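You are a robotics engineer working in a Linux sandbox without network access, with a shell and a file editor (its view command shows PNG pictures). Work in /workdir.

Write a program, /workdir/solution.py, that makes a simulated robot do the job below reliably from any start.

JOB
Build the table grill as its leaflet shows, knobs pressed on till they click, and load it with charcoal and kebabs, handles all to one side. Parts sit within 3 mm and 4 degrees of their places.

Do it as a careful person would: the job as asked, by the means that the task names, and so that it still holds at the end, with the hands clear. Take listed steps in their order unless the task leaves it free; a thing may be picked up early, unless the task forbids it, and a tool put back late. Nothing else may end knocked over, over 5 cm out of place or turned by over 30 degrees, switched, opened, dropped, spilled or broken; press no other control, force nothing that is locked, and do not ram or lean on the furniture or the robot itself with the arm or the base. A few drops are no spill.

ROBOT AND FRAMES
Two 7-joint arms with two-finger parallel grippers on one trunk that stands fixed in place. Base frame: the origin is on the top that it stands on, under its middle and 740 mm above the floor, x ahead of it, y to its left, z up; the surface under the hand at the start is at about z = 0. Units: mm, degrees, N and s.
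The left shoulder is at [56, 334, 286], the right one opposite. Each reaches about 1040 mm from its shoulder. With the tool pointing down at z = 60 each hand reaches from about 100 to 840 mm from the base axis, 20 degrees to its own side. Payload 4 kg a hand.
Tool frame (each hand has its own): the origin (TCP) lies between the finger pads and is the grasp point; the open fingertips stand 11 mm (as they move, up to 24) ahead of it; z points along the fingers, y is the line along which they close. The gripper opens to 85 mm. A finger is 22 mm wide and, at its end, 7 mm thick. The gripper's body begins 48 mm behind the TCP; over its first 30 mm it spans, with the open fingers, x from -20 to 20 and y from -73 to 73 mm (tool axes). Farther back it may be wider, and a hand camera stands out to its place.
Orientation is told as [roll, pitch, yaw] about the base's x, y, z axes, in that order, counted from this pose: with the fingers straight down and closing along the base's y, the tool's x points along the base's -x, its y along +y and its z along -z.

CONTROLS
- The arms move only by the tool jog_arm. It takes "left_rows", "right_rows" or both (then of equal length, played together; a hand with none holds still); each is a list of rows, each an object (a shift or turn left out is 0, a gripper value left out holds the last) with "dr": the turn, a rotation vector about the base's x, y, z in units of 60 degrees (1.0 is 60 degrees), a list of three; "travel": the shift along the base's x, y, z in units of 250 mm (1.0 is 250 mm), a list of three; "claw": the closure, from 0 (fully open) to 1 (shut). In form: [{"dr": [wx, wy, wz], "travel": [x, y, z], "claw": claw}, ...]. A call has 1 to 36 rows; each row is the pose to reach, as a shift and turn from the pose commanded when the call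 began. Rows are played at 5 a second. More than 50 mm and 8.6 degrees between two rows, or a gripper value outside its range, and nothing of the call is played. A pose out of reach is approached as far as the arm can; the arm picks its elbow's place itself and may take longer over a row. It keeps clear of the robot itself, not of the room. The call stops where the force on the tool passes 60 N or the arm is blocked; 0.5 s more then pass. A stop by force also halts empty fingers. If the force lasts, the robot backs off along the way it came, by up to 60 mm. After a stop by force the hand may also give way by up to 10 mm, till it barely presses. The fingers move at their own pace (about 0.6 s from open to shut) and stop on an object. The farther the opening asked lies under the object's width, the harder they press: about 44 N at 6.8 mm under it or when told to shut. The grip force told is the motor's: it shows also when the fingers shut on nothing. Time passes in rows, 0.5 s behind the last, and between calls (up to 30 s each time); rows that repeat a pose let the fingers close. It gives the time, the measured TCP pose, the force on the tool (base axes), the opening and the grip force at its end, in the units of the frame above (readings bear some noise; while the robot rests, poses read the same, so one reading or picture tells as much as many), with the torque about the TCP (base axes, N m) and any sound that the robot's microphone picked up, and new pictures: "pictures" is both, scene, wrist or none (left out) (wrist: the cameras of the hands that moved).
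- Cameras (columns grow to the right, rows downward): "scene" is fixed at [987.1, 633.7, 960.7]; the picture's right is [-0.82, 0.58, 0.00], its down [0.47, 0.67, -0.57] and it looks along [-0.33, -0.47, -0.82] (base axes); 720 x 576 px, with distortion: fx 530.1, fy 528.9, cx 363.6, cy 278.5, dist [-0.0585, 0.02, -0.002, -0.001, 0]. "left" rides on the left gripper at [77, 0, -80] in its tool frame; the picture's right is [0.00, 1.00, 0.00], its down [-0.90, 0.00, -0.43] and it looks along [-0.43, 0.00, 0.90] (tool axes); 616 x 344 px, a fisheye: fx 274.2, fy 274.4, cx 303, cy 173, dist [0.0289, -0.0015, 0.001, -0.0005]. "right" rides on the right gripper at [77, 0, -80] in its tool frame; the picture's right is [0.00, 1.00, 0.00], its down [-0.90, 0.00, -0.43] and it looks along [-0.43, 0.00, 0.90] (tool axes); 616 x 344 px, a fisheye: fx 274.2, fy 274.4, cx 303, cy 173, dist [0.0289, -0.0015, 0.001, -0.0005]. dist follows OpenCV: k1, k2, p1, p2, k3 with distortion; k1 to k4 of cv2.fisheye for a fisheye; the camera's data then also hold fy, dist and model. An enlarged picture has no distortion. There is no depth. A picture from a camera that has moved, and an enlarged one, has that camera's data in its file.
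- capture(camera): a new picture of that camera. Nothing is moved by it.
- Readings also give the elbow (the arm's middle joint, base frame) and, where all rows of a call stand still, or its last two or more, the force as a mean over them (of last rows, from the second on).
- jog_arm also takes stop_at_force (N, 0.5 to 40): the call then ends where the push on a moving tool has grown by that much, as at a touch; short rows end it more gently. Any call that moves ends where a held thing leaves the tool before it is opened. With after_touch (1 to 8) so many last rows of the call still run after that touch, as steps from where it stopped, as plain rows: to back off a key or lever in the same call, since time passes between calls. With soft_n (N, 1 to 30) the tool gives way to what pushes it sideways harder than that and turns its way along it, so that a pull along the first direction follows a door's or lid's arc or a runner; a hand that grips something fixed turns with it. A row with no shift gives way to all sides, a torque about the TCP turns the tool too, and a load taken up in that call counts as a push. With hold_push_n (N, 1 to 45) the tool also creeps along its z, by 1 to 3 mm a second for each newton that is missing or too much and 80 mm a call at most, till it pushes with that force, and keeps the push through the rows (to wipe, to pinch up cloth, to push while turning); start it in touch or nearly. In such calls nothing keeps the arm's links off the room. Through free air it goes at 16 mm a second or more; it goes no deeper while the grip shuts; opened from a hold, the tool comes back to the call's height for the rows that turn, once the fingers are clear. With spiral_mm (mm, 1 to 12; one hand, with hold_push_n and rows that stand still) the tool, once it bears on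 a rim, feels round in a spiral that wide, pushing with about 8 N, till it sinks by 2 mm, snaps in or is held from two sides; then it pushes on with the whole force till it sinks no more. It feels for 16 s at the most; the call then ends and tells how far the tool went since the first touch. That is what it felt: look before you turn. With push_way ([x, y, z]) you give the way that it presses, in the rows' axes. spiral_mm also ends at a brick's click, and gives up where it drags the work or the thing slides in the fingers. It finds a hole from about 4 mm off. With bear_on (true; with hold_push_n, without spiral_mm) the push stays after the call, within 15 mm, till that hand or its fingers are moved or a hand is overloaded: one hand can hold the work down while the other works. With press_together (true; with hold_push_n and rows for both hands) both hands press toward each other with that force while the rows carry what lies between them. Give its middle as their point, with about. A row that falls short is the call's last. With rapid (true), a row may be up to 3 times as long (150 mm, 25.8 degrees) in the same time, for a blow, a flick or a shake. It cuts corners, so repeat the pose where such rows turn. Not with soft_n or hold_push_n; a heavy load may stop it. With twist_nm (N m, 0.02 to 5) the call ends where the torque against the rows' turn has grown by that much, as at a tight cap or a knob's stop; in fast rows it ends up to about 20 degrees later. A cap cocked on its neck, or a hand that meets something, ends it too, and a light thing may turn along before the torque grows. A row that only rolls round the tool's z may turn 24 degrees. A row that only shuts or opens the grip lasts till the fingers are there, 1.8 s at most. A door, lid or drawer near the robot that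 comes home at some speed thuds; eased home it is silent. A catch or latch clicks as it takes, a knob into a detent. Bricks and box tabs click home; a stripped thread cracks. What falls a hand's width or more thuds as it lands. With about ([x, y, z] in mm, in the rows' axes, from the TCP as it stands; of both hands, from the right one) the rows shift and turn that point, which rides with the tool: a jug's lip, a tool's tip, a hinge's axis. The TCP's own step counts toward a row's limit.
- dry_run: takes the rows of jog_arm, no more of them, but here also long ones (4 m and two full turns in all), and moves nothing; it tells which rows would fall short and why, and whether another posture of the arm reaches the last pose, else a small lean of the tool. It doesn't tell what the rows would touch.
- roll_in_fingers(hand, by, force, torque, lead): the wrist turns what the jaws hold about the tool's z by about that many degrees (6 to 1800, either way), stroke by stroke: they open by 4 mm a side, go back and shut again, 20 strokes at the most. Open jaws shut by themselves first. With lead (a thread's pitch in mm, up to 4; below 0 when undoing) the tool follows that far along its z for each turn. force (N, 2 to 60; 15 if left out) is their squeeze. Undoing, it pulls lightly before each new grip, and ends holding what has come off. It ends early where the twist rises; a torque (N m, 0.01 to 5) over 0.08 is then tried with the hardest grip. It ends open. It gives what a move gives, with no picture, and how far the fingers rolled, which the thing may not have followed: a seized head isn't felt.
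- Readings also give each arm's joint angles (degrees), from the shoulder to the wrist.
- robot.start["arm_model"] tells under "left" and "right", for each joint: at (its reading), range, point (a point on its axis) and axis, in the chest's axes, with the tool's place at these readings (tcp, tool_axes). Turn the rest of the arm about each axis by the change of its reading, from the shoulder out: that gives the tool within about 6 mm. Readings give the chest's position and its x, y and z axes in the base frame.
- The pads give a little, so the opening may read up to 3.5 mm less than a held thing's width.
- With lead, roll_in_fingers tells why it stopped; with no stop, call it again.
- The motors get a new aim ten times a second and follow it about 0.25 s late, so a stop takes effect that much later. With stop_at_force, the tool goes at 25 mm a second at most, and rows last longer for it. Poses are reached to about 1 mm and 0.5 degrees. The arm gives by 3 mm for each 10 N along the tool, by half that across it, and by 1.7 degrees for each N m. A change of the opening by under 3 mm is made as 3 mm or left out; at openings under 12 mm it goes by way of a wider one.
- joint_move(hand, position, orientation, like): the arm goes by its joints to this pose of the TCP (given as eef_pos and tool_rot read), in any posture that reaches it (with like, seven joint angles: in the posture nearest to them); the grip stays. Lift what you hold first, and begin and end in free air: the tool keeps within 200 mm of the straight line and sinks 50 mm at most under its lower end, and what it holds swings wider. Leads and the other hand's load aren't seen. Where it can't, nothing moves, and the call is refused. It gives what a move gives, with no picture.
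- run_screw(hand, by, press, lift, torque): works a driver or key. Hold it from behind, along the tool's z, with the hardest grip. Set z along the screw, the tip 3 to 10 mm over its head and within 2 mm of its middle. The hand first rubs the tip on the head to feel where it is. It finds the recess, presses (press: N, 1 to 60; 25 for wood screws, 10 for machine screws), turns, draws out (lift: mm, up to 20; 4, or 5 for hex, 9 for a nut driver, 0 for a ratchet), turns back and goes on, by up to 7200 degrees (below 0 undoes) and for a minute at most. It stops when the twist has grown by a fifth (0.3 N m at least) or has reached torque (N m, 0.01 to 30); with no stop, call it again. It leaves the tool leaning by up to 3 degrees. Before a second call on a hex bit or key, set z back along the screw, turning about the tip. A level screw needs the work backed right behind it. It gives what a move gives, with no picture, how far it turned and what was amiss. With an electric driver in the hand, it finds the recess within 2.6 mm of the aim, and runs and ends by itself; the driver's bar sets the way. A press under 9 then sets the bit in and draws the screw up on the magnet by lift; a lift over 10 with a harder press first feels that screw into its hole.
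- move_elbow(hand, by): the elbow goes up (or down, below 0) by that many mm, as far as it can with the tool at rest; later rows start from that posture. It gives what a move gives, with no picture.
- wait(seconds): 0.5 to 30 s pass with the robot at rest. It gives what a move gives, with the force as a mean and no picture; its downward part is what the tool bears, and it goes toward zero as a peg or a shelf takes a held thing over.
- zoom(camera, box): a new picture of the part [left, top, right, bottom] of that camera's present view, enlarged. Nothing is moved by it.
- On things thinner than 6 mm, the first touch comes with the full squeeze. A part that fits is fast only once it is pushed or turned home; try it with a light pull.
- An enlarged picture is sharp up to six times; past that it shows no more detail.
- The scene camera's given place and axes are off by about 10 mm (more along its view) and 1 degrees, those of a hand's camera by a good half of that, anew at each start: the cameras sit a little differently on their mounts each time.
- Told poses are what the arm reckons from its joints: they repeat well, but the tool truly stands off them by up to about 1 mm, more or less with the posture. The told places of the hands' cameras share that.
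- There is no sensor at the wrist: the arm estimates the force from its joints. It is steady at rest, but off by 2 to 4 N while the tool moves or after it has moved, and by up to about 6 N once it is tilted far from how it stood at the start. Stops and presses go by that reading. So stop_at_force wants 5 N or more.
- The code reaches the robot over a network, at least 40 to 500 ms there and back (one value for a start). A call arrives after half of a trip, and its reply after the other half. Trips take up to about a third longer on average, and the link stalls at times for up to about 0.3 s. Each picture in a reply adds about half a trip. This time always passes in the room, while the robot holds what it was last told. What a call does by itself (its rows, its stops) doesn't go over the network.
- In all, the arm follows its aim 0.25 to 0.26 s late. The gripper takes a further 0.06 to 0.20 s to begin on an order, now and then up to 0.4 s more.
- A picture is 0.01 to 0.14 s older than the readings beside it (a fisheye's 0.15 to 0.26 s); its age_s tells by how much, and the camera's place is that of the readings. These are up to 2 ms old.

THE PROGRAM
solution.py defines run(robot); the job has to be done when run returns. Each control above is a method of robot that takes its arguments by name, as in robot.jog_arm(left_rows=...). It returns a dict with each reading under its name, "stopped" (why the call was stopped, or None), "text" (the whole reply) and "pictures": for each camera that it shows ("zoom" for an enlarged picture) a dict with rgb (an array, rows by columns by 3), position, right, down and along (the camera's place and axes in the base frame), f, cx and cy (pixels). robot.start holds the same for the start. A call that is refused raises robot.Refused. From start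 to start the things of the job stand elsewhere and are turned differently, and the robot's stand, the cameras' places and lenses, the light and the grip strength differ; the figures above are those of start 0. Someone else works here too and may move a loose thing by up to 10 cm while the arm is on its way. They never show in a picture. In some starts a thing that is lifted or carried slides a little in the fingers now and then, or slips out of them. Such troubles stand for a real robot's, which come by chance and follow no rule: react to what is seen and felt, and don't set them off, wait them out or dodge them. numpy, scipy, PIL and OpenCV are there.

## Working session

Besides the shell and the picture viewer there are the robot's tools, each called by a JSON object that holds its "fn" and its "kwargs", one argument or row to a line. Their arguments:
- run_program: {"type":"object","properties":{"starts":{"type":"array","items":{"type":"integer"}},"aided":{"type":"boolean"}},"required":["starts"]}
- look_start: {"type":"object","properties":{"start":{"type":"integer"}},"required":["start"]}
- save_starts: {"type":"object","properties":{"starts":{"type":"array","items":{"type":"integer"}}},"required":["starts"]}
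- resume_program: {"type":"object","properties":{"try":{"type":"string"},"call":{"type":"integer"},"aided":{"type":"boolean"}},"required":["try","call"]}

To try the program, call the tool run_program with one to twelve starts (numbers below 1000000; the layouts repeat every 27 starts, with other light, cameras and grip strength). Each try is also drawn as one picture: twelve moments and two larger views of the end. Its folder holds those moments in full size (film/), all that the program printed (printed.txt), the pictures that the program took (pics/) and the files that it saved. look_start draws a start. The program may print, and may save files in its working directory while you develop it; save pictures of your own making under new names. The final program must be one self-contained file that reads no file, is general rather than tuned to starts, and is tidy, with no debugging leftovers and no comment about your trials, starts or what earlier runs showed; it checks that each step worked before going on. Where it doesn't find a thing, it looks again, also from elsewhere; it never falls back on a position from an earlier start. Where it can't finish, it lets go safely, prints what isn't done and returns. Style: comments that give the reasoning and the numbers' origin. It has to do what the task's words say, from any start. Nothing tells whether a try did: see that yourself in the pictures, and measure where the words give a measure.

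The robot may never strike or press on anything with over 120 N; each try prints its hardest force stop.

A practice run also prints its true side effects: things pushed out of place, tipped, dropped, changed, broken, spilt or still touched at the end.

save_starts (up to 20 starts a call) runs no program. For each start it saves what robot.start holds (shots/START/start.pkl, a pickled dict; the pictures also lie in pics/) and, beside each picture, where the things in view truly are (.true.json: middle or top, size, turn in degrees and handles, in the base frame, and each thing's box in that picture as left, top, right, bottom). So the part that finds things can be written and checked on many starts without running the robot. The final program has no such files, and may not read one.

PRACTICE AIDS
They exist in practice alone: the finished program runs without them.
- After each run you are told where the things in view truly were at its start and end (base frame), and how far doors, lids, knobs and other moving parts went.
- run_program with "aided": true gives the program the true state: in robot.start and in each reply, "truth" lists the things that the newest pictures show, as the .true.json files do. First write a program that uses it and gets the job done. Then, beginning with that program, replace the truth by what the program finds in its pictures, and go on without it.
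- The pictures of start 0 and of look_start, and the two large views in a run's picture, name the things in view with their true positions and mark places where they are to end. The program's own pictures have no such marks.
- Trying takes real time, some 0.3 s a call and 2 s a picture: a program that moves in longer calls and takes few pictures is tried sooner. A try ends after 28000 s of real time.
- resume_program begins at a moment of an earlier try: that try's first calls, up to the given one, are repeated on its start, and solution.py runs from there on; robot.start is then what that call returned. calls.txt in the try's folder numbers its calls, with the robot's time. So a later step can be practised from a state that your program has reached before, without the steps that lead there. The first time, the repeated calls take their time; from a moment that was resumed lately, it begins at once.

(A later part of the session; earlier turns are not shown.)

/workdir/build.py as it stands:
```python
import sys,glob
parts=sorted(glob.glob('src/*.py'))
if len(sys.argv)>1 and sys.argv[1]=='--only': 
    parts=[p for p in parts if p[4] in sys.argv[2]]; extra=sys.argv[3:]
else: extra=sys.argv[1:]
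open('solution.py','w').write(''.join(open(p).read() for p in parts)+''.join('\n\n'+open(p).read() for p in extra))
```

View /workdir/view/v.png

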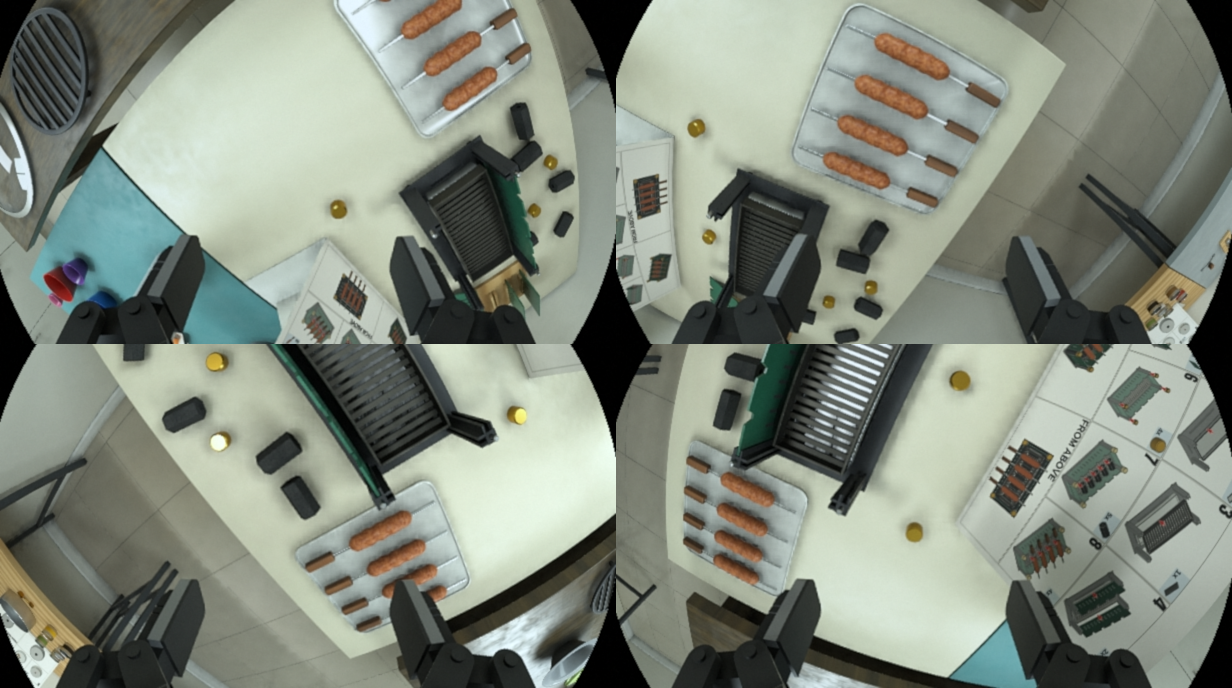

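```bash
cd /workdir && ls -la dev; for r in 020 021 022 023; do echo "=== $r"; ls runs/${r}_start12; awk '/development only/{f=1} f' runs/${r}_start12/solution.py | grep -v "^$" | tail -42 | cut -c1-200 | awk '/def (run|exp|trial)/{g=1} g' ; cat runs/${r}_start12/printed.txt | cut -c1-200 | tail -25; done; cat resume.sh
```

```text
total 88
drwxr-xr-x  2 agent agent 4096 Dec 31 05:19 .
drwxr-xr-x 11 agent agent 4096 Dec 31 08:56 ..
-rw-r--r--  1 agent agent 1198 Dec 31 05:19 fault.py
-rw-r--r--  1 agent agent 3632 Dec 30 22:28 layout13.pkl
-rw-r--r--  1 agent agent 3632 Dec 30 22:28 layout15.pkl
-rw-r--r--  1 agent agent 3632 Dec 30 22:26 layout19.pkl
-rw-r--r--  1 agent agent 3632 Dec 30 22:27 layout22.pkl
-rw-r--r--  1 agent agent 3632 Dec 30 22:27 layout23.pkl
-rw-r--r--  1 agent agent 3632 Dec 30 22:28 layout24.pkl
-rw-r--r--  1 agent agent 3632 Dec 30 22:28 layout26.pkl
-rw-r--r--  1 agent agent 3632 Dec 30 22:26 layout3.pkl
-rw-r--r--  1 agent agent 3632 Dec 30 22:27 layout7.pkl
-rw-r--r--  1 agent agent 3632 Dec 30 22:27 layout8.pkl
-rw-r--r--  1 agent agent 6731 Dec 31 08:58 log.py
-rw-r--r--  1 agent agent 1995 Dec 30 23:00 trace.py
-rw-r--r--  1 agent agent 5487 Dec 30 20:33 x1.py
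-rw-r--r--  1 agent agent 1724 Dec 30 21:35 x2.py
-rw-r--r--  1 agent agent 1384 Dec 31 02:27 x3.py
-rw-r--r--  1 agent agent 2141 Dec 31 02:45 x4.py
-rw-r--r--  1 agent agent 2641 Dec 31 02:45 xl.py
=== 020
calls.txt
film
film.png
pics
printed.txt
solution.py
x01_flat.png
x02_before.png
x03_corner.png
x04_lifted.png
x05_flat.png
x06_straddle.png
x07_pressed.png
x08_closed.png
x09_roll10.png
x10_roll25.png
x11_roll45.png
x12_scene.png
weight [-0.6  1.1 -1.7]
flat ([336.0, -265.0, 2.0], -94.0, 90) F [-0.1 -0.1  1. ] gap 60.5 G 0.0 z 176.4 stopped in row 1 (right hand): the arm was blocked (upper ar
table at 141.43402869122636 [ 0.3 -1.   0.5]
before ([336.0, -265.0, 2.0], -94.0, 90) F [-0.5 -0.5 -0.1] gap 75.6 G 0.1 z 175.3 stopped in row 2 (right hand): the arm was blocked (upper ar
corner ([336.0, -265.0, 2.0], -94.0, 90) F [-0.5 -0.9  0.7] gap 0.0 G 29.1 z 174.6 False
lifted ([336.0, -265.0, 2.0], -94.0, 90) F [-0.6 -0.3  1.3] gap 0.0 G 28.8 z 175.5 stopped in row 2 (right hand): the arm was blocked (upper ar
flat ([336.0, -265.0, 2.0], -94.0, 90) F [ 0.9 -0.5  0.7] gap 85.1 G 0.1 z 176.7 stopped in row 4 (right hand): the arm was blocked (upper ar
straddle ([336.0, -265.0, 2.0], -94.0, 90) F [-1.  -1.   1.4] gap 85.1 G 0.1 z 180.0 stopped in row 3 (right hand): the arm was blocked (upper ar
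pressed ([336.0, -265.0, 2.0], -94.0, 90) F [-1.2 -1.   1. ] gap 85.1 G 0.1 z 176.8 False
closed ([336.0, -265.0, 2.0], -94.0, 90) F [ 0.5 -0.5  1.9] gap 78.5 G 0.1 z 173.3 False
roll10 ([336.0, -265.0, 2.0], -94.0, 90) F [ 0.3 -0.6  0.8] gap 78.5 G 0.0 z 175.1 stopped in row 3 (right hand): the arm was blocked (upper ar
roll25 ([336.0, -265.0, 2.0], -94.0, 90) F [-1.  -0.5  0.9] gap 78.5 G 0.1 z 177.2 stopped in row 2 (right hand): the arm was blocked (upper ar
roll45 ([336.0, -265.0, 2.0], -94.0, 90) F [-1.  -1.2 -0.2] gap 78.5 G 0.0 z 179.1 stopped in row 2 (right hand): the arm was blocked (upper ar
=== 021
calls.txt
film
film.png
pics
printed.txt
solution.py
x01_flat.png
x02_before.png
x03_corner.png
x04_lifted.png
x05_flat.png
x06_straddle.png
x07_pressed.png
x08_closed.png
x09_roll10.png
x10_roll25.png
x11_roll45.png
x12_scene.png
weight [ 0.5 -1.  -2.7]
flat ([403.0, -219.0, 2.0], -91.0, 90) F [0.7 0.2 0.3] gap 59.9 G 0.0 z 149.7 False
table at -0.3660379881960125 [ 0.2 -1.   1.2]
before ([403.0, -219.0, 2.0], -91.0, 90) F [ 0.5  0.2 -0.3] gap 75.2 G 0.1 z 22.2 False
corner ([413.0, -208.0, 2.0], -90.0, 90) F [-1.  -0.4 11.7] gap 0.0 G 25.9 z 26.7 False
lifted ([413.0, -208.0, 2.0], -90.0, 90) F [ 0.9  0.3 -1. ] gap 0.0 G 28.8 z 42.5 stopped in row 2 (right hand): the held thing left the tool; the commanded pose is now the measured one
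flat ([413.0, -208.0, 2.0], -90.0, 90) F [ 0.4 -0.8  0.6] gap 85.1 G 0.2 z 149.8 False
straddle ([413.0, -208.0, 2.0], -90.0, 90) F [0.5 0.3 1.9] gap 85.1 G 0.2 z 12.1 stopped in row 12 (right hand): the force on the tool changed by as much as was asked; the commanded pose now 
pressed ([413.0, -208.0, 2.0], -90.0, 90) F [-1.  -0.5  8.7] gap 85.7 G 0.0 z 12.0 False
closed ([414.0, -208.0, 2.0], -90.0, 90) F [-4.   0.   8.4] gap 76.3 G 6.0 z 15.7 False
roll10 ([416.0, -208.0, 2.0], -90.0, 90) F [ 0.4 -0.5  0.4] gap 78.5 G 0.1 z 17.5 stopped in row 4 (right hand): the held thing left the tool; the commanded pose is now the measured one
roll25 ([407.0, -208.0, 2.0], -90.0, 90) F [ 0.1 -0.2  2.5] gap 79.9 G 1.5 z 21.4 False
roll45 ([409.0, -208.0, 2.0], -90.0, 90) F [-7.8  1.1 13.8] gap 79.2 G 0.1 z 28.1 False
=== 022
calls.txt
film
film.png
pics
printed.txt
solution.py
Traceback (most recent call last):
  File "solution.py", line 1687, in run
    x.lay_flat(h,t,(420,-220),-90)
    ~~~~~~~~~~^^^^^^^^^^^^^^^^^^^^
  File "solution.py", line 1679, in lay_flat
    s.go(h,Q,z=235);h.set_gap(60);h.load=None;s.b.parts.remove(p);h.travel([shifted(Q@pose(z=-40),(0,0,30))]);s.go(h,raised(Tp,130));print('weight',f1-s.weigh(h))
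    ~~~~^^^^^^^^^^^
  File "solution.py", line 1670, in go
    s.b.go(h,T,gap)
    ~~~~~~^^^^^^^^^
  File "solution.py", line 1099, in go
    self.drive(hand, end, gap)
    ~~~~~~~~~~^^^^^^^^^^^^^^^^
  File "solution.py", line 1116, in drive
    travel(rise + onward)
    ~~~~~~^^^^^^^^^^^^^^^
  File "solution.py", line 1109, in travel
    raise Trouble(f"the {hand.side} arm was stopped: {hand.stopped}")
<run_path>.Trouble: the right arm was stopped: stopped in row 1 (right hand): the arm was blocked (upper arm on something outside); the commanded pose is now the measured one
=== 023
calls.txt
film
film.png
pics
printed.txt
solution.py
x01_flat.png
x02_flat.png
x03_before.png
x04_corner.png
x05_lifted.png
x06_flat.png
x07_straddle.png
x08_closed.png
x09_roll8.png
x10_roll16.png
x11_roll25.png
x12_scene.png
  elbow [ 185.9 -368.8  684.9] [-14.2  18.9 -46.9  98.4  14.6  69.  143.6] [ 419.2 -188.7  265.3] False
  elbow [ 185.9 -368.8  684.9] [-14.1  18.9 -46.9  98.3  14.6  69.  143.5] [ 420.5 -189.8  265.2] False
weight [ 1.4  0.5 -1.6]
flat ([405.0, -219.0, 2.0], -90.0, 90) F [0.8 0.  0.1] gap 0.0 G 28.7 z 149.9 False
table -0.2450530004805671
pad -1 [-3.8  0.2 25.3] [-1.5 14.1 24.5]
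pad 1 [-3.8  0.2 25.3] [ -2. -13.  25.]
free [ 0.1  0.1 -0.3]
plate -1 [-3.7 -2.8 25.5] [-0.9  9.2 25.2]
plate 1 [-3.7 -2.8 25.5] [-0.5 -8.8 24.6]
free [-0.3 -0.4  0.8]
flat ([407.0, -221.0, 2.0], -90.0, 90) F [-0.4  1.  -0.4] gap 34.0 G 0.0 z 150.7 False
before ([407.0, -221.0, 2.0], -90.0, 90) F [0.1 0.1 0.2] gap 38.0 G 0.0 z 23.9 False
corner ([396.0, -211.0, 2.0], -90.0, 90) F [ 0.7 -0.7  1.1] gap 0.0 G 29.3 z 24.0 False
lifted ([396.0, -211.0, 2.0], -90.0, 90) F [-0.6 -0.8  0.3] gap 0.0 G 29.1 z 44.2 False
flat ([396.0, -211.0, 2.0], -90.0, 90) F [1.  0.6 0.7] gap 85.1 G 0.0 z 150.2 False
straddle ([396.0, -210.0, 2.0], -90.0, 90) F [-1.1 -0.5  0.9] gap 85.1 G 0.0 z 12.3 stopped in row 11 (right hand): the force on the tool changed by as much as was asked; the commanded pose now 
closed ([389.0, -210.0, 2.0], -90.0, 90) F [-0.2 -0.7  0.3] gap 69.1 G 0.1 z 18.2 stopped in row 4 (right hand): the held thing left the tool; the commanded pose is now the measured one
roll8 ([388.0, -210.0, 2.0], -90.0, 90) F [ 1.1 -0.7  3.5] gap 73.6 G 0.1 z 17.5 False
roll16 ([388.0, -210.0, 2.0], -91.0, 90) F [2.3 0.4 4.4] gap 74.9 G 0.2 z 11.1 False
roll25 ([392.0, -202.0, 2.0], -90.0, 90) F [-2.9  0.4  8.2] gap 71.6 G 2.8 z 9.9 out of reach
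#!/bin/bash
# resume.sh RUN CALL : build a solution that replays the recorded calls, then goes on live
python build.py dev/log.py dev/trace.py && sed -i "s#^REPLAY=None#REPLAY=('/workdir/runs/$1/trace.pkl',$2)#" solution.py
```

```bash
cd /workdir && cat dev/xl.py dev/x4.py; cat dev/x2.py | head -30; awk -F' ' '{print}' runs/023_start12/calls.txt | head -5
```

```text
np.set_printoptions(precision=1,suppress=True,linewidth=170)
class X:
    def __init__(s,robot):
        s.robot=robot;s.b=Bench(robot);s.L,s.R=s.b.hands;s.n=0
        for h in s.b.hands: h.unwind_shoulder()
        s.truth=robot.start['truth'];s.b.parts=[Part('leaflet',pose(380,100))]
        for t in s.truth:
            k=[k for k,w in (('frame','frame'),('pan','pan'),('grate','grate'),('long wall','long'),('short wall','short'),('briquette','briq'),('kebab','kebab')) if w in t['name']][0]
            p=Part(k,pose(*t['centre'][:2],LIES_AT.get(k,0),t['yaw']-90*(k in('briquette','kebab')))@pose(-19.5*(k=='kebab')));p.t=t;s.b.parts.append(p)
    def see(s,name,near,tag=None,r=130):
        p=s.b.scene.lens.project(box((near[0]-r,near[0]+r),(near[1]-r,near[1]+r),(0,120)))
        lo,hi=np.clip(p.min(0),0,(720,576)),np.clip(p.max(0),0,(720,576))
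        rep=s.robot.zoom(camera='scene',box=[*map(float,lo),*map(float,hi)])
        if tag: s.n+=1;cv2.imwrite('x%02d_%s.png'%(s.n,tag),rep['pictures']['zoom']['rgb'][:,:,::-1])
        return s.near(rep['truth'],name,near)
    def near(s,truth,name,near):
        return min((t for t in truth if name in t['name']),key=lambda t:np.hypot(*(np.array(t['centre'][:2])-near[:2])),default=None)
    def hsee(s,h,name,near,tag=None):
        rep=s.robot.capture(camera=h.side)
        if tag: s.n+=1;cv2.imwrite('x%02d_%s.png'%(s.n,tag),rep['pictures'][h.side]['rgb'][:,:,::-1])
        t=s.near(rep['truth'],name,near)
        if tag: print(tag,t and (t['centre'],t['yaw'],t['tilt']),'F',h.force,'gap',h.gap,'G',h.squeeze,'z %.1f'%h.pose[2,3],h.stopped and h.stopped[:110])
        return t
    def go(s,h,T,gap=None,z=260):
        s.b.go(h,T,gap)
    def weigh(s,h):
        r=s.robot.wait(seconds=2);h.read(r);return h.force
    def best(s,h,Ts): return min(Ts,key=h.strain)
    def lay_flat(s,h,t,at,yaw):
        P=pose(*t['centre'][:2],10,t['yaw']);g=GRIPS['short wall'][6]
        Tp=s.best(h,[P@q@g.tool for q in turns('pan')])
        s.go(h,raised(Tp,60),22);h.travel([Tp]);h.set_gap(0);h.travel([raised(Tp,130)]);f1=s.weigh(h);p=[p for p in s.b.parts if getattr(p,'t',0) is t][0];h.load=p;h.hold=inverse(Tp)@P
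        Q=s.best(h,[pose(*at,1,yaw)@turn(x=25)@q@g.tool for q in turns('pan')])
        s.go(h,Q,z=235);h.set_gap(60);h.load=None;s.b.parts.remove(p);h.travel([shifted(Q@pose(z=-40),(0,0,30))]);s.go(h,raised(Tp,130));print('weight',f1-s.weigh(h))
_rd0=Hand.read
def _rd(s,r):
    _rd0(s,r)
    if s.side=='right' and s.elbow[1]<-345 or 'leant' in r.get('text',''): print('  elbow',s.elbow,np.degrees(s.angles),s.pose[:3,3],'leant' in r.get('text',''))
Hand.read=_rd
def tips(T,gap): 
    return apply(T,np.vstack(pads(gap)))[:,2].min()
def run(robot):
    x=X(robot);h=x.R
    t=x.near(x.truth,'short',(600,-212))
    x.lay_flat(h,t,(430,-220),-90)
    view=tool_at((380,-220,150),-90)
    x.go(h,view,0)
    t=x.hsee(h,'short',(380,-220),'flat')
    P=pose(*t['centre'][:2],0,t['yaw']);c=P[:3,3]
    # friction: pad on table, plate on table
    for name,at in (('pad',c+(0,-100,0)),('plate',c)):
        T=tool_at(at+(0,0,24.2),-90);h.travel([raised(h.aim,0)]);x.go(h,raised(T,12),0);h.feel_down(raised(T,-6))
        if name=='pad': z0=tips(h.pose,0);print('table',z0)
        h.play([h.aim]*5,hold_push_n=25);f0=h.force
        for d in (-1,1):
            h.play([shifted(h.aim,(0,d*k,0)) for k in np.linspace(1,16,8)],hold_push_n=25,bear_on=True);print(name,d,f0,h.force)
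        h.travel([raised(h.pose,20)]);print('free',h.force)
    x.go(h,view,34);t=x.hsee(h,'short',c,'flat');P=pose(*t['centre'][:2],z0,t['yaw'])
    # corner pinch
    for ins in (4,):
        c=apply(P,(58-ins*.707,45-ins*.707,0));T=x.best(h,[tool_at(c,t['yaw']+45+a) for a in (0,180)])
        T=raised(T,z0+0.2-tips(T,25));x.go(h,raised(T,15),38);h.travel([T]);x.hsee(h,'short',c,'before')
        h.set_gap(0);x.hsee(h,'short',c,'corner')
        h.travel([raised(T,20)]);x.hsee(h,'short',c,'lifted');h.set_gap(50)
    x.go(h,view,85)
    t=x.hsee(h,'short',(380,-220),'flat')
    # straddle: P's y points from E to T, toward the robot
    P=pose(*t['centre'][:2],z0,t['yaw'])
    if P[0,1]>0: P=P@pose(yaw=180)
    tip=tips_ahead(85)
    T=x.best(h,[P@pose(0,-45-1.5,0.4)@turn(x=1.8)@pose(0,42.5,tip,yaw)@DOWN for yaw in (0,180)])
    x.go(h,raised(T,15),85)
    h.feel_down(raised(T,-8));x.hsee(h,'short',c,'straddle')
    h.play([h.aim]*4,hold_push_n=10);
    h.play([h.aim]*4,72,hold_push_n=10,bear_on=True);x.hsee(h,'short',c,'closed')
    piv=P@pose(0,45,0);T0=h.aim;last=0
    for a in (8,16,25):
        h.play([piv@pose(0,b*1.5,0)@turn(x=-b)@inverse(piv)@T0 for b in np.linspace(last,a,8)[1:]],hold_push_n=10,push_way=[0,0,-1],bear_on=True);last=a
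        x.hsee(h,'short',c,'roll%d'%a)
    x.see('short',c,'scene')
def view_pose(hand,target,roll,distance):
    target=np.array(target,float);out=unit((target-hand.shoulder)*[1,1,0])
    for lean in range(0,46,5):
        T=tool_at(target,hand.bearing(target)+roll,np.cross(out,UP)*lean)@pose(z=-distance)
        if hand.span(T)<hand.SPAN-20 and hand.posture(T)[1]<hand.BEND-5: break
    return T
LOG=[]
def run(robot):
    L,R=Hand(robot,'left'),Hand(robot,'right');sc=Camera(robot,'scene')
    f=[t for t in robot.start['truth'] if 'frame' in t['name']][0]
    F=pose(*f['centre'][:2],0,f['yaw'])
    def go(h,T):
        ok=h.travel(h.sweep(h.aim,T));print(h.side,ok,h.stopped,T[:3,3],'err',difference(T,h.pose),'roll %.0f/%.0f'%(h.roll,h.posture(T)[2]),'strain %.2f'%h.strain(T),h.elbow-h.posture(T)[0])
    def pic(tag,h,pts=None):
        if h:
            p=h.camera.take(h.pose@MOUNT,pts);h.refine(p)
        else: p=sc.take(sc.lens.told,pts)
        p.robot=L.solids()+R.solids();LOG.append((tag,p));return p
    park={L:tool_at((330,450,330),90),R:tool_at((390,-290,350),-90)}
    go(R,park[R])
    for h,spots,rolls in ((L,[(730,120),(700,400),(460,400)],(60,145,230,315)),(R,[(720,-30),(720,-220),(500,-200)],(300,215,130,45))):
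        for k,roll in enumerate(rolls):
            go(h,view_pose(h,(*F[:2,3],40),roll,240))
            if k==0: pic('pads',h,apply(h.pose,np.vstack(pads(85))))
            pic('survey',h);pic('frame',h,apply(F,SHAPES['frame'].corners))
        for k,s in enumerate(spots):
            go(h,view_pose(h,(*s,20),(270,180,90)[k] if h is L else (90,180,270)[k],260));pic('survey',h)
        go(h,park[h])
    pic('scene',None);pic('scenez',None,apply(F,SHAPES['frame'].corners));pic('scenet',None,box((330,850),(-400,550),(0,60)))
    return L,R,sc
1 1.0 s jog_arm
2 2.5 s joint_move
3 6.0 s jog_arm
4 7.7 s jog_arm
5 9.7 s joint_move
```

View /workdir/runs/023_start12/x12_scene.png

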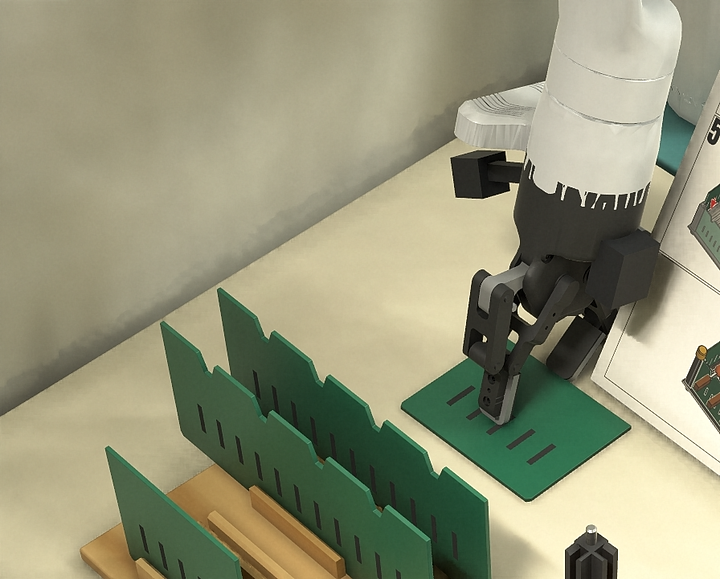

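```bash
cd /workdir && rm -rf runs/030_start*/pics runs/029_start*/pics runs/028_start*/pics; python build.py dev/log.py dev/trace.py
```

```text
(no output)
```

{"fn": "run_program", "kwargs": {
  "starts": [62,64,66,61,63,67],
  "aided": true
}}

```text
start 62: the program ran to its end; ended at 941 s after 409 calls; force stops 0; side effects: none; picture: runs/031_start62/film.png
truly, at the start (base frame, mm): black grill frame middle [565.0, 109.0, 60.0], turned 90.0 degrees; steel ash pan middle [698.0, -279.0, 10.0], turned 90.0 degrees; iron coal grate middle [467.0, 427.0, 13.0], turned -100.0 degrees; long grill wall middle [498.0, -158.0, 55.0], turned 107.0 degrees; short grill wall middle [578.0, -134.0, 55.0], turned 107.0 degrees; long grill wall middle [458.0, -170.0, 55.0], turned 107.0 degrees; short grill wall middle [538.0, -146.0, 55.0], turned 107.0 degrees; charcoal briquette middle [737.0, -60.0, 14.0], turned 41.0 degrees; charcoal briquette middle [719.0, 16.0, 14.0], turned 100.0 degrees; charcoal briquette middle [711.0, 142.0, 14.0], turned 83.0 degrees; charcoal briquette middle [798.0, 118.0, 14.0], turned 68.0 degrees; charcoal briquette middle [738.0, 228.0, 14.0], turned 97.0 degrees; seekh kebab middle [704.0, 335.0, 16.0], turned 100.0 degrees; seekh kebab middle [695.0, 390.0, 16.0], turned 100.0 degrees; seekh kebab middle [686.0, 445.0, 16.0], turned 100.0 degrees; seekh kebab middle [676.0, 500.0, 16.0], turned 100.0 degrees
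truly, at the end (base frame, mm): black grill frame middle [565.0, 109.0, 60.0], turned 90.0 degrees; steel ash pan middle [565.0, 109.0, 28.0], turned 90.0 degrees; iron coal grate middle [566.0, 109.0, 45.0], turned -90.0 degrees; long grill wall middle [630.0, 109.0, 63.0], turned 90.0 degrees; short grill wall middle [565.0, 235.0, 63.0], turned 180.0 degrees; long grill wall middle [500.0, 110.0, 63.0], turned -90.0 degrees; short grill wall middle [565.0, -16.0, 63.0], turned 180.0 degrees; charcoal briquette middle [565.0, 151.0, 56.0], turned 90.0 degrees; charcoal briquette middle [566.0, 193.0, 56.0], turned -91.0 degrees; charcoal briquette middle [565.0, 67.0, 56.0], turned 90.0 degrees; charcoal briquette middle [565.0, 110.0, 56.0], turned -90.0 degrees; charcoal briquette middle [566.0, 25.0, 56.0], turned 90.0 degrees; seekh kebab middle [585.0, 84.0, 98.0], turned 89.0 degrees; seekh kebab middle [585.0, 34.0, 98.0], turned 89.0 degrees; seekh kebab middle [585.0, 184.0, 98.0], turned 89.0 degrees; seekh kebab middle [585.0, 134.0, 98.0], turned 89.0 degrees
Trouble: a knob isn't where it was
The grill is built and loaded.
real 1455 s, cpu 123 s, 409 calls

start 64: the program ran to its end; ended at 839 s after 373 calls; force stops 0; side effects: none; picture: runs/031_start64/film.png
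truly, at the start (base frame, mm): black grill frame middle [536.0, 64.0, 60.0], turned 89.0 degrees; steel ash pan middle [744.0, -276.0, 10.0], turned 80.0 degrees; iron coal grate middle [360.0, 440.0, 13.0], turned 62.0 degrees; long grill wall middle [509.0, -212.0, 55.0], turned 102.0 degrees; short grill wall middle [591.0, -195.0, 55.0], turned 102.0 degrees; long grill wall middle [468.0, -221.0, 55.0], turned 102.0 degrees; short grill wall middle [550.0, -204.0, 55.0], turned 102.0 degrees; charcoal briquette middle [748.0, -39.0, 14.0], turned -161.0 degrees; charcoal briquette middle [672.0, -57.0, 14.0], turned 77.0 degrees; charcoal briquette middle [665.0, 105.0, 14.0], turned 106.0 degrees; charcoal briquette middle [670.0, 183.0, 14.0], turned 54.0 degrees; charcoal briquette middle [753.0, 190.0, 14.0], turned 120.0 degrees; seekh kebab middle [680.0, 340.0, 16.0], turned 90.0 degrees; seekh kebab middle [680.0, 396.0, 16.0], turned 90.0 degrees; seekh kebab middle [679.0, 452.0, 16.0], turned 90.0 degrees; seekh kebab middle [679.0, 508.0, 16.0], turned 90.0 degrees
truly, at the end (base frame, mm): black grill frame middle [536.0, 64.0, 60.0], turned 89.0 degrees; steel ash pan middle [536.0, 65.0, 28.0], turned -90.0 degrees; iron coal grate middle [536.0, 66.0, 45.0], turned 90.0 degrees; long grill wall middle [601.0, 64.0, 63.0], turned 89.0 degrees; short grill wall middle [534.0, -61.0, 63.0], turned 179.0 degrees; long grill wall middle [471.0, 65.0, 63.0], turned -90.0 degrees; short grill wall middle [538.0, 189.0, 63.0], turned -1.0 degrees; charcoal briquette middle [536.0, 107.0, 56.0], turned -91.0 degrees; charcoal briquette middle [536.0, 149.0, 56.0], turned -90.0 degrees; charcoal briquette middle [536.0, 65.0, 56.0], turned 89.0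 degrees; charcoal briquette middle [535.0, -20.0, 56.0], turned 90.0 degrees; charcoal briquette middle [535.0, 24.0, 56.0], turned 90.0 degrees; seekh kebab middle [556.0, 88.0, 98.0], turned 89.0 degrees; seekh kebab middle [556.0, -10.0, 98.0], turned 89.0 degrees; seekh kebab middle [557.0, 139.0, 98.0], turned 90.0 degrees; seekh kebab middle [556.0, 39.0, 98.0], turned 90.0 degrees
The grill is built and loaded.
real 1326 s, cpu 112 s, 373 calls

start 66: the program ran to its end; ended at 767 s after 372 calls; force stops 0; side effects: none; picture: runs/031_start66/film.png
truly, at the start (base frame, mm): black grill frame middle [563.0, 101.0, 60.0], turned 91.0 degrees; steel ash pan middle [770.0, -292.0, 10.0], turned 93.0 degrees; iron coal grate middle [379.0, 409.0, 13.0], turned 18.0 degrees; long grill wall middle [556.0, -210.0, 55.0], turned 89.0 degrees; short grill wall middle [640.0, -212.0, 55.0], turned 89.0 degrees; long grill wall middle [514.0, -210.0, 55.0], turned 89.0 degrees; short grill wall middle [598.0, -211.0, 55.0], turned 89.0 degrees; charcoal briquette middle [665.0, -71.0, 14.0], turned -87.0 degrees; charcoal briquette middle [779.0, -109.0, 14.0], turned -42.0 degrees; charcoal briquette middle [783.0, 26.0, 14.0], turned -105.0 degrees; charcoal briquette middle [709.0, 144.0, 14.0], turned 93.0 degrees; charcoal briquette middle [720.0, 210.0, 14.0], turned 178.0 degrees; seekh kebab middle [672.0, 312.0, 16.0], turned 90.0 degrees; seekh kebab middle [672.0, 368.0, 16.0], turned 90.0 degrees; seekh kebab middle [671.0, 424.0, 16.0], turned 90.0 degrees; seekh kebab middle [671.0, 480.0, 16.0], turned 90.0 degrees
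truly, at the end (base frame, mm): black grill frame middle [563.0, 101.0, 60.0], turned 91.0 degrees; steel ash pan middle [563.0, 101.0, 28.0], turned 91.0 degrees; iron coal grate middle [562.0, 100.0, 45.0], turned -89.0 degrees; long grill wall middle [628.0, 102.0, 63.0], turned 91.0 degrees; short grill wall middle [566.0, -23.0, 63.0], turned -179.0 degrees; long grill wall middle [499.0, 99.0, 63.0], turned -89.0 degrees; short grill wall middle [562.0, 226.0, 63.0], turned -179.0 degrees; charcoal briquette middle [564.0, 101.0, 56.0], turned -89.0 degrees; charcoal briquette middle [565.0, 17.0, 56.0], turned -89.0 degrees; charcoal briquette middle [564.0, 59.0, 56.0], turned -89.0 degrees; charcoal briquette middle [562.0, 185.0, 56.0], turned -89.0 degrees; charcoal briquette middle [563.0, 143.0, 56.0], turned 91.0 degrees; seekh kebab middle [584.0, 77.0, 98.0], turned 91.0 degrees; seekh kebab middle [584.0, 26.0, 98.0], turned 91.0 degrees; seekh kebab middle [581.0, 176.0, 98.0], turned 91.0 degrees; seekh kebab middle [583.0, 126.0, 98.0], turned 91.0 degrees
The grill is built and loaded.
real 1249 s, cpu 110 s, 372 calls

start 61: the program ran to its end; ended at 1036 s after 422 calls; force stops 0; side effects: none; picture: runs/031_start61/film.png
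truly, at the start (base frame, mm): black grill frame middle [554.0, 63.0, 60.0], turned 90.0 degrees; steel ash pan middle [752.0, -245.0, 10.0], turned 104.0 degrees; iron coal grate middle [403.0, 387.0, 13.0], turned 11.0 degrees; long grill wall middle [547.0, -252.0, 55.0], turned 84.0 degrees; short grill wall middle [630.0, -261.0, 55.0], turned 84.0 degrees; long grill wall middle [505.0, -248.0, 55.0], turned 84.0 degrees; short grill wall middle [589.0, -257.0, 55.0], turned 84.0 degrees; charcoal briquette middle [679.0, -11.0, 14.0], turned -120.0 degrees; charcoal briquette middle [776.0, 5.0, 14.0], turned 108.0 degrees; charcoal briquette middle [800.0, 103.0, 14.0], turned 76.0 degrees; charcoal briquette middle [684.0, 87.0, 14.0], turned -109.0 degrees; charcoal briquette middle [734.0, 160.0, 14.0], turned 97.0 degrees; seekh kebab middle [691.0, 328.0, 16.0], turned 84.0 degrees; seekh kebab middle [697.0, 384.0, 16.0], turned 84.0 degrees; seekh kebab middle [702.0, 440.0, 16.0], turned 84.0 degrees; seekh kebab middle [708.0, 495.0, 16.0], turned 84.0 degrees
truly, at the end (base frame, mm): black grill frame middle [554.0, 63.0, 60.0], turned 90.0 degrees; steel ash pan middle [553.0, 64.0, 28.0], turned 90.0 degrees; iron coal grate middle [554.0, 64.0, 45.0], turned -90.0 degrees; long grill wall middle [620.0, 63.0, 63.0], turned 90.0 degrees; short grill wall middle [553.0, -61.0, 63.0], turned 180.0 degrees; long grill wall middle [489.0, 64.0, 63.0], turned -90.0 degrees; short grill wall middle [554.0, 189.0, 63.0], turned 180.0 degrees; charcoal briquette middle [554.0, 106.0, 56.0], turned 89.0 degrees; charcoal briquette middle [555.0, 63.0, 56.0], turned 90.0 degrees; charcoal briquette middle [553.0, -21.0, 56.0], turned 90.0 degrees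; charcoal briquette middle [554.0, 21.0, 56.0], turned -90.0 degrees; charcoal briquette middle [555.0, 147.0, 56.0], turned -91.0 degrees; seekh kebab middle [575.0, 88.0, 98.0], turned 90.0 degrees; seekh kebab middle [574.0, 139.0, 98.0], turned 89.0 degrees; seekh kebab middle [574.0, -12.0, 98.0], turned 89.0 degrees; seekh kebab middle [574.0, 39.0, 98.0], turned 90.0 degrees
Trouble: a knob isn't where it was
The grill is built and loaded.
real 1560 s, cpu 144 s, 422 calls

start 63: the program ran to its end; ended at 821 s after 374 calls; force stops 0; side effects: none; picture: runs/031_start63/film.png
truly, at the start (base frame, mm): black grill frame middle [582.0, 99.0, 60.0], turned 89.0 degrees; steel ash pan middle [754.0, -234.0, 10.0], turned -73.0 degrees; iron coal grate middle [476.0, 382.0, 13.0], turned 89.0 degrees; long grill wall middle [545.0, -255.0, 55.0], turned 81.0 degrees; short grill wall middle [628.0, -268.0, 55.0], turned 81.0 degrees; long grill wall middle [503.0, -249.0, 55.0], turned 81.0 degrees; short grill wall middle [586.0, -262.0, 55.0], turned 81.0 degrees; charcoal briquette middle [736.0, -37.0, 14.0], turned 85.0 degrees; charcoal briquette middle [579.0, -94.0, 14.0], turned -88.0 degrees; charcoal briquette middle [752.0, 85.0, 14.0], turned 108.0 degrees; charcoal briquette middle [756.0, 150.0, 14.0], turned 88.0 degrees; charcoal briquette middle [798.0, 212.0, 14.0], turned 70.0 degrees; seekh kebab middle [712.0, 302.0, 16.0], turned 97.0 degrees; seekh kebab middle [705.0, 358.0, 16.0], turned 97.0 degrees; seekh kebab middle [698.0, 413.0, 16.0], turned 97.0 degrees; seekh kebab middle [690.0, 469.0, 16.0], turned 97.0 degrees
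truly, at the end (base frame, mm): black grill frame middle [582.0, 99.0, 60.0], turned 89.0 degrees; steel ash pan middle [581.0, 99.0, 28.0], turned -91.0 degrees; iron coal grate middle [582.0, 99.0, 45.0], turned 89.0 degrees; long grill wall middle [648.0, 98.0, 63.0], turned -91.0 degrees; short grill wall middle [580.0, -26.0, 63.0], turned 179.0 degrees; long grill wall middle [517.0, 100.0, 63.0], turned -91.0 degrees; short grill wall middle [584.0, 224.0, 63.0], turned 179.0 degrees; charcoal briquette middle [582.0, 15.0, 56.0], turned -91.0 degrees; charcoal briquette middle [584.0, 183.0, 56.0], turned 89.0 degrees; charcoal briquette middle [583.0, 98.0, 56.0], turned -92.0 degrees; charcoal briquette middle [584.0, 140.0, 56.0], turned -92.0 degrees; charcoal briquette middle [581.0, 56.0, 56.0], turned 89.0 degrees; seekh kebab middle [601.0, 75.0, 98.0], turned 89.0 degrees; seekh kebab middle [604.0, 173.0, 98.0], turned 89.0 degrees; seekh kebab middle [601.0, 23.0, 98.0], turned 89.0 degrees; seekh kebab middle [603.0, 123.0, 98.0], turned 89.0 degrees
The grill is built and loaded.
real 1309 s, cpu 113 s, 374 calls

start 67: the program ran to its end; ended at 886 s after 390 calls; force stops 0; side effects: none; picture: runs/031_start67/film.png
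truly, at the start (base frame, mm): black grill frame middle [534.0, 80.0, 60.0], turned 96.0 degrees; steel ash pan middle [727.0, -232.0, 10.0], turned 101.0 degrees; iron coal grate middle [443.0, 372.0, 13.0], turned 81.0 degrees; long grill wall middle [487.0, -251.0, 55.0], turned 112.0 degrees; short grill wall middle [565.0, -219.0, 55.0], turned 112.0 degrees; long grill wall middle [448.0, -267.0, 55.0], turned 112.0 degrees; short grill wall middle [526.0, -235.0, 55.0], turned 112.0 degrees; charcoal briquette middle [797.0, -3.0, 14.0], turned 98.0 degrees; charcoal briquette middle [720.0, 7.0, 14.0], turned 76.0 degrees; charcoal briquette middle [820.0, 210.0, 14.0], turned -169.0 degrees; charcoal briquette middle [776.0, 88.0, 14.0], turned 77.0 degrees; charcoal briquette middle [744.0, 163.0, 14.0], turned -80.0 degrees; seekh kebab middle [685.0, 296.0, 16.0], turned 90.0 degrees; seekh kebab middle [685.0, 352.0, 16.0], turned 90.0 degrees; seekh kebab middle [685.0, 408.0, 16.0], turned 90.0 degrees; seekh kebab middle [685.0, 464.0, 16.0], turned 90.0 degrees
truly, at the end (base frame, mm): black grill frame middle [534.0, 80.0, 60.0], turned 96.0 degrees; steel ash pan middle [535.0, 81.0, 28.0], turned 96.0 degrees; iron coal grate middle [534.0, 80.0, 45.0], turned -84.0 degrees; long grill wall middle [599.0, 87.0, 63.0], turned -84.0 degrees; short grill wall middle [548.0, -44.0, 63.0], turned -174.0 degrees; long grill wall middle [470.0, 74.0, 63.0], turned -84.0 degrees; short grill wall middle [521.0, 205.0, 63.0], turned 6.0 degrees; charcoal briquette middle [538.0, 39.0, 56.0], turned -84.0 degrees; charcoal briquette middle [533.0, 81.0, 56.0], turned 96.0 degrees; charcoal briquette middle [525.0, 164.0, 56.0], turned -84.0 degrees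; charcoal briquette middle [529.0, 123.0, 56.0], turned 96.0 degrees; charcoal briquette middle [543.0, -3.0, 56.0], turned -84.0 degrees; seekh kebab middle [552.0, 107.0, 98.0], turned 96.0 degrees; seekh kebab middle [562.0, 8.0, 98.0], turned 95.0 degrees; seekh kebab middle [547.0, 157.0, 98.0], turned 96.0 degrees; seekh kebab middle [557.0, 58.0, 98.0], turned 96.0 degrees
The grill is built and loaded.
real 1461 s, cpu 137 s, 390 calls
```

```bash
cd /workdir; ls; wc -l src/*.py; ls runs | tail -20
```

```text
ba0.py
ba1.py
build.py
calib.pkl
dev
dev.py
devfit.py
dv.py
ed.py
ev.sh
explib.py
last.py
lg.sh
mock.py
pics
press.py
resume.sh
runs
sheet.py
shots
solution.py
src
src_v1
src_v2
st.py
start0
t1.py
t10.py
t11.py
t12.py
t13.py
t14.py
t15.py
t16.py
t17.py
t18.py
t19.py
t2.py
t20.py
t21.py
t22.py
t23.py
t24.py
t25.py
t26.py
t27.py
t28.py
t29.py
t3.py
t30.py
t31.py
t32.py
t4.py
t40.py
t41.py
t42.py
t5.py
t50.py
t51.py
t52.py
t53.py
t54.py
t6.py
t60.py
t61.py
t62.py
t63.py
t64.py
t65.py
t66.py
t67.py
t68.py
t7.py
t8.py
t9.py
tab.py
tr.py
tri.py
tt.py
view
xs.py
   199 src/a_geometry.py
   228 src/b_vision.py
   136 src/c_models.py
   274 src/d_hand.py
    64 src/e_calibrate.py
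   140 src/f_search.py
   215 src/g_bench.py
   299 src/h_survey.py
   187 src/i_plan.py
   302 src/j_job.py
  2044 total
029_start59
029_start60
030_start61
030_start62
030_start63
030_start64
030_start65
030_start66
030_start67
030_start68
030_start69
030_start70
030_start71
030_start72
031_start61
031_start62
031_start63
031_start64
031_start66
031_start67
```

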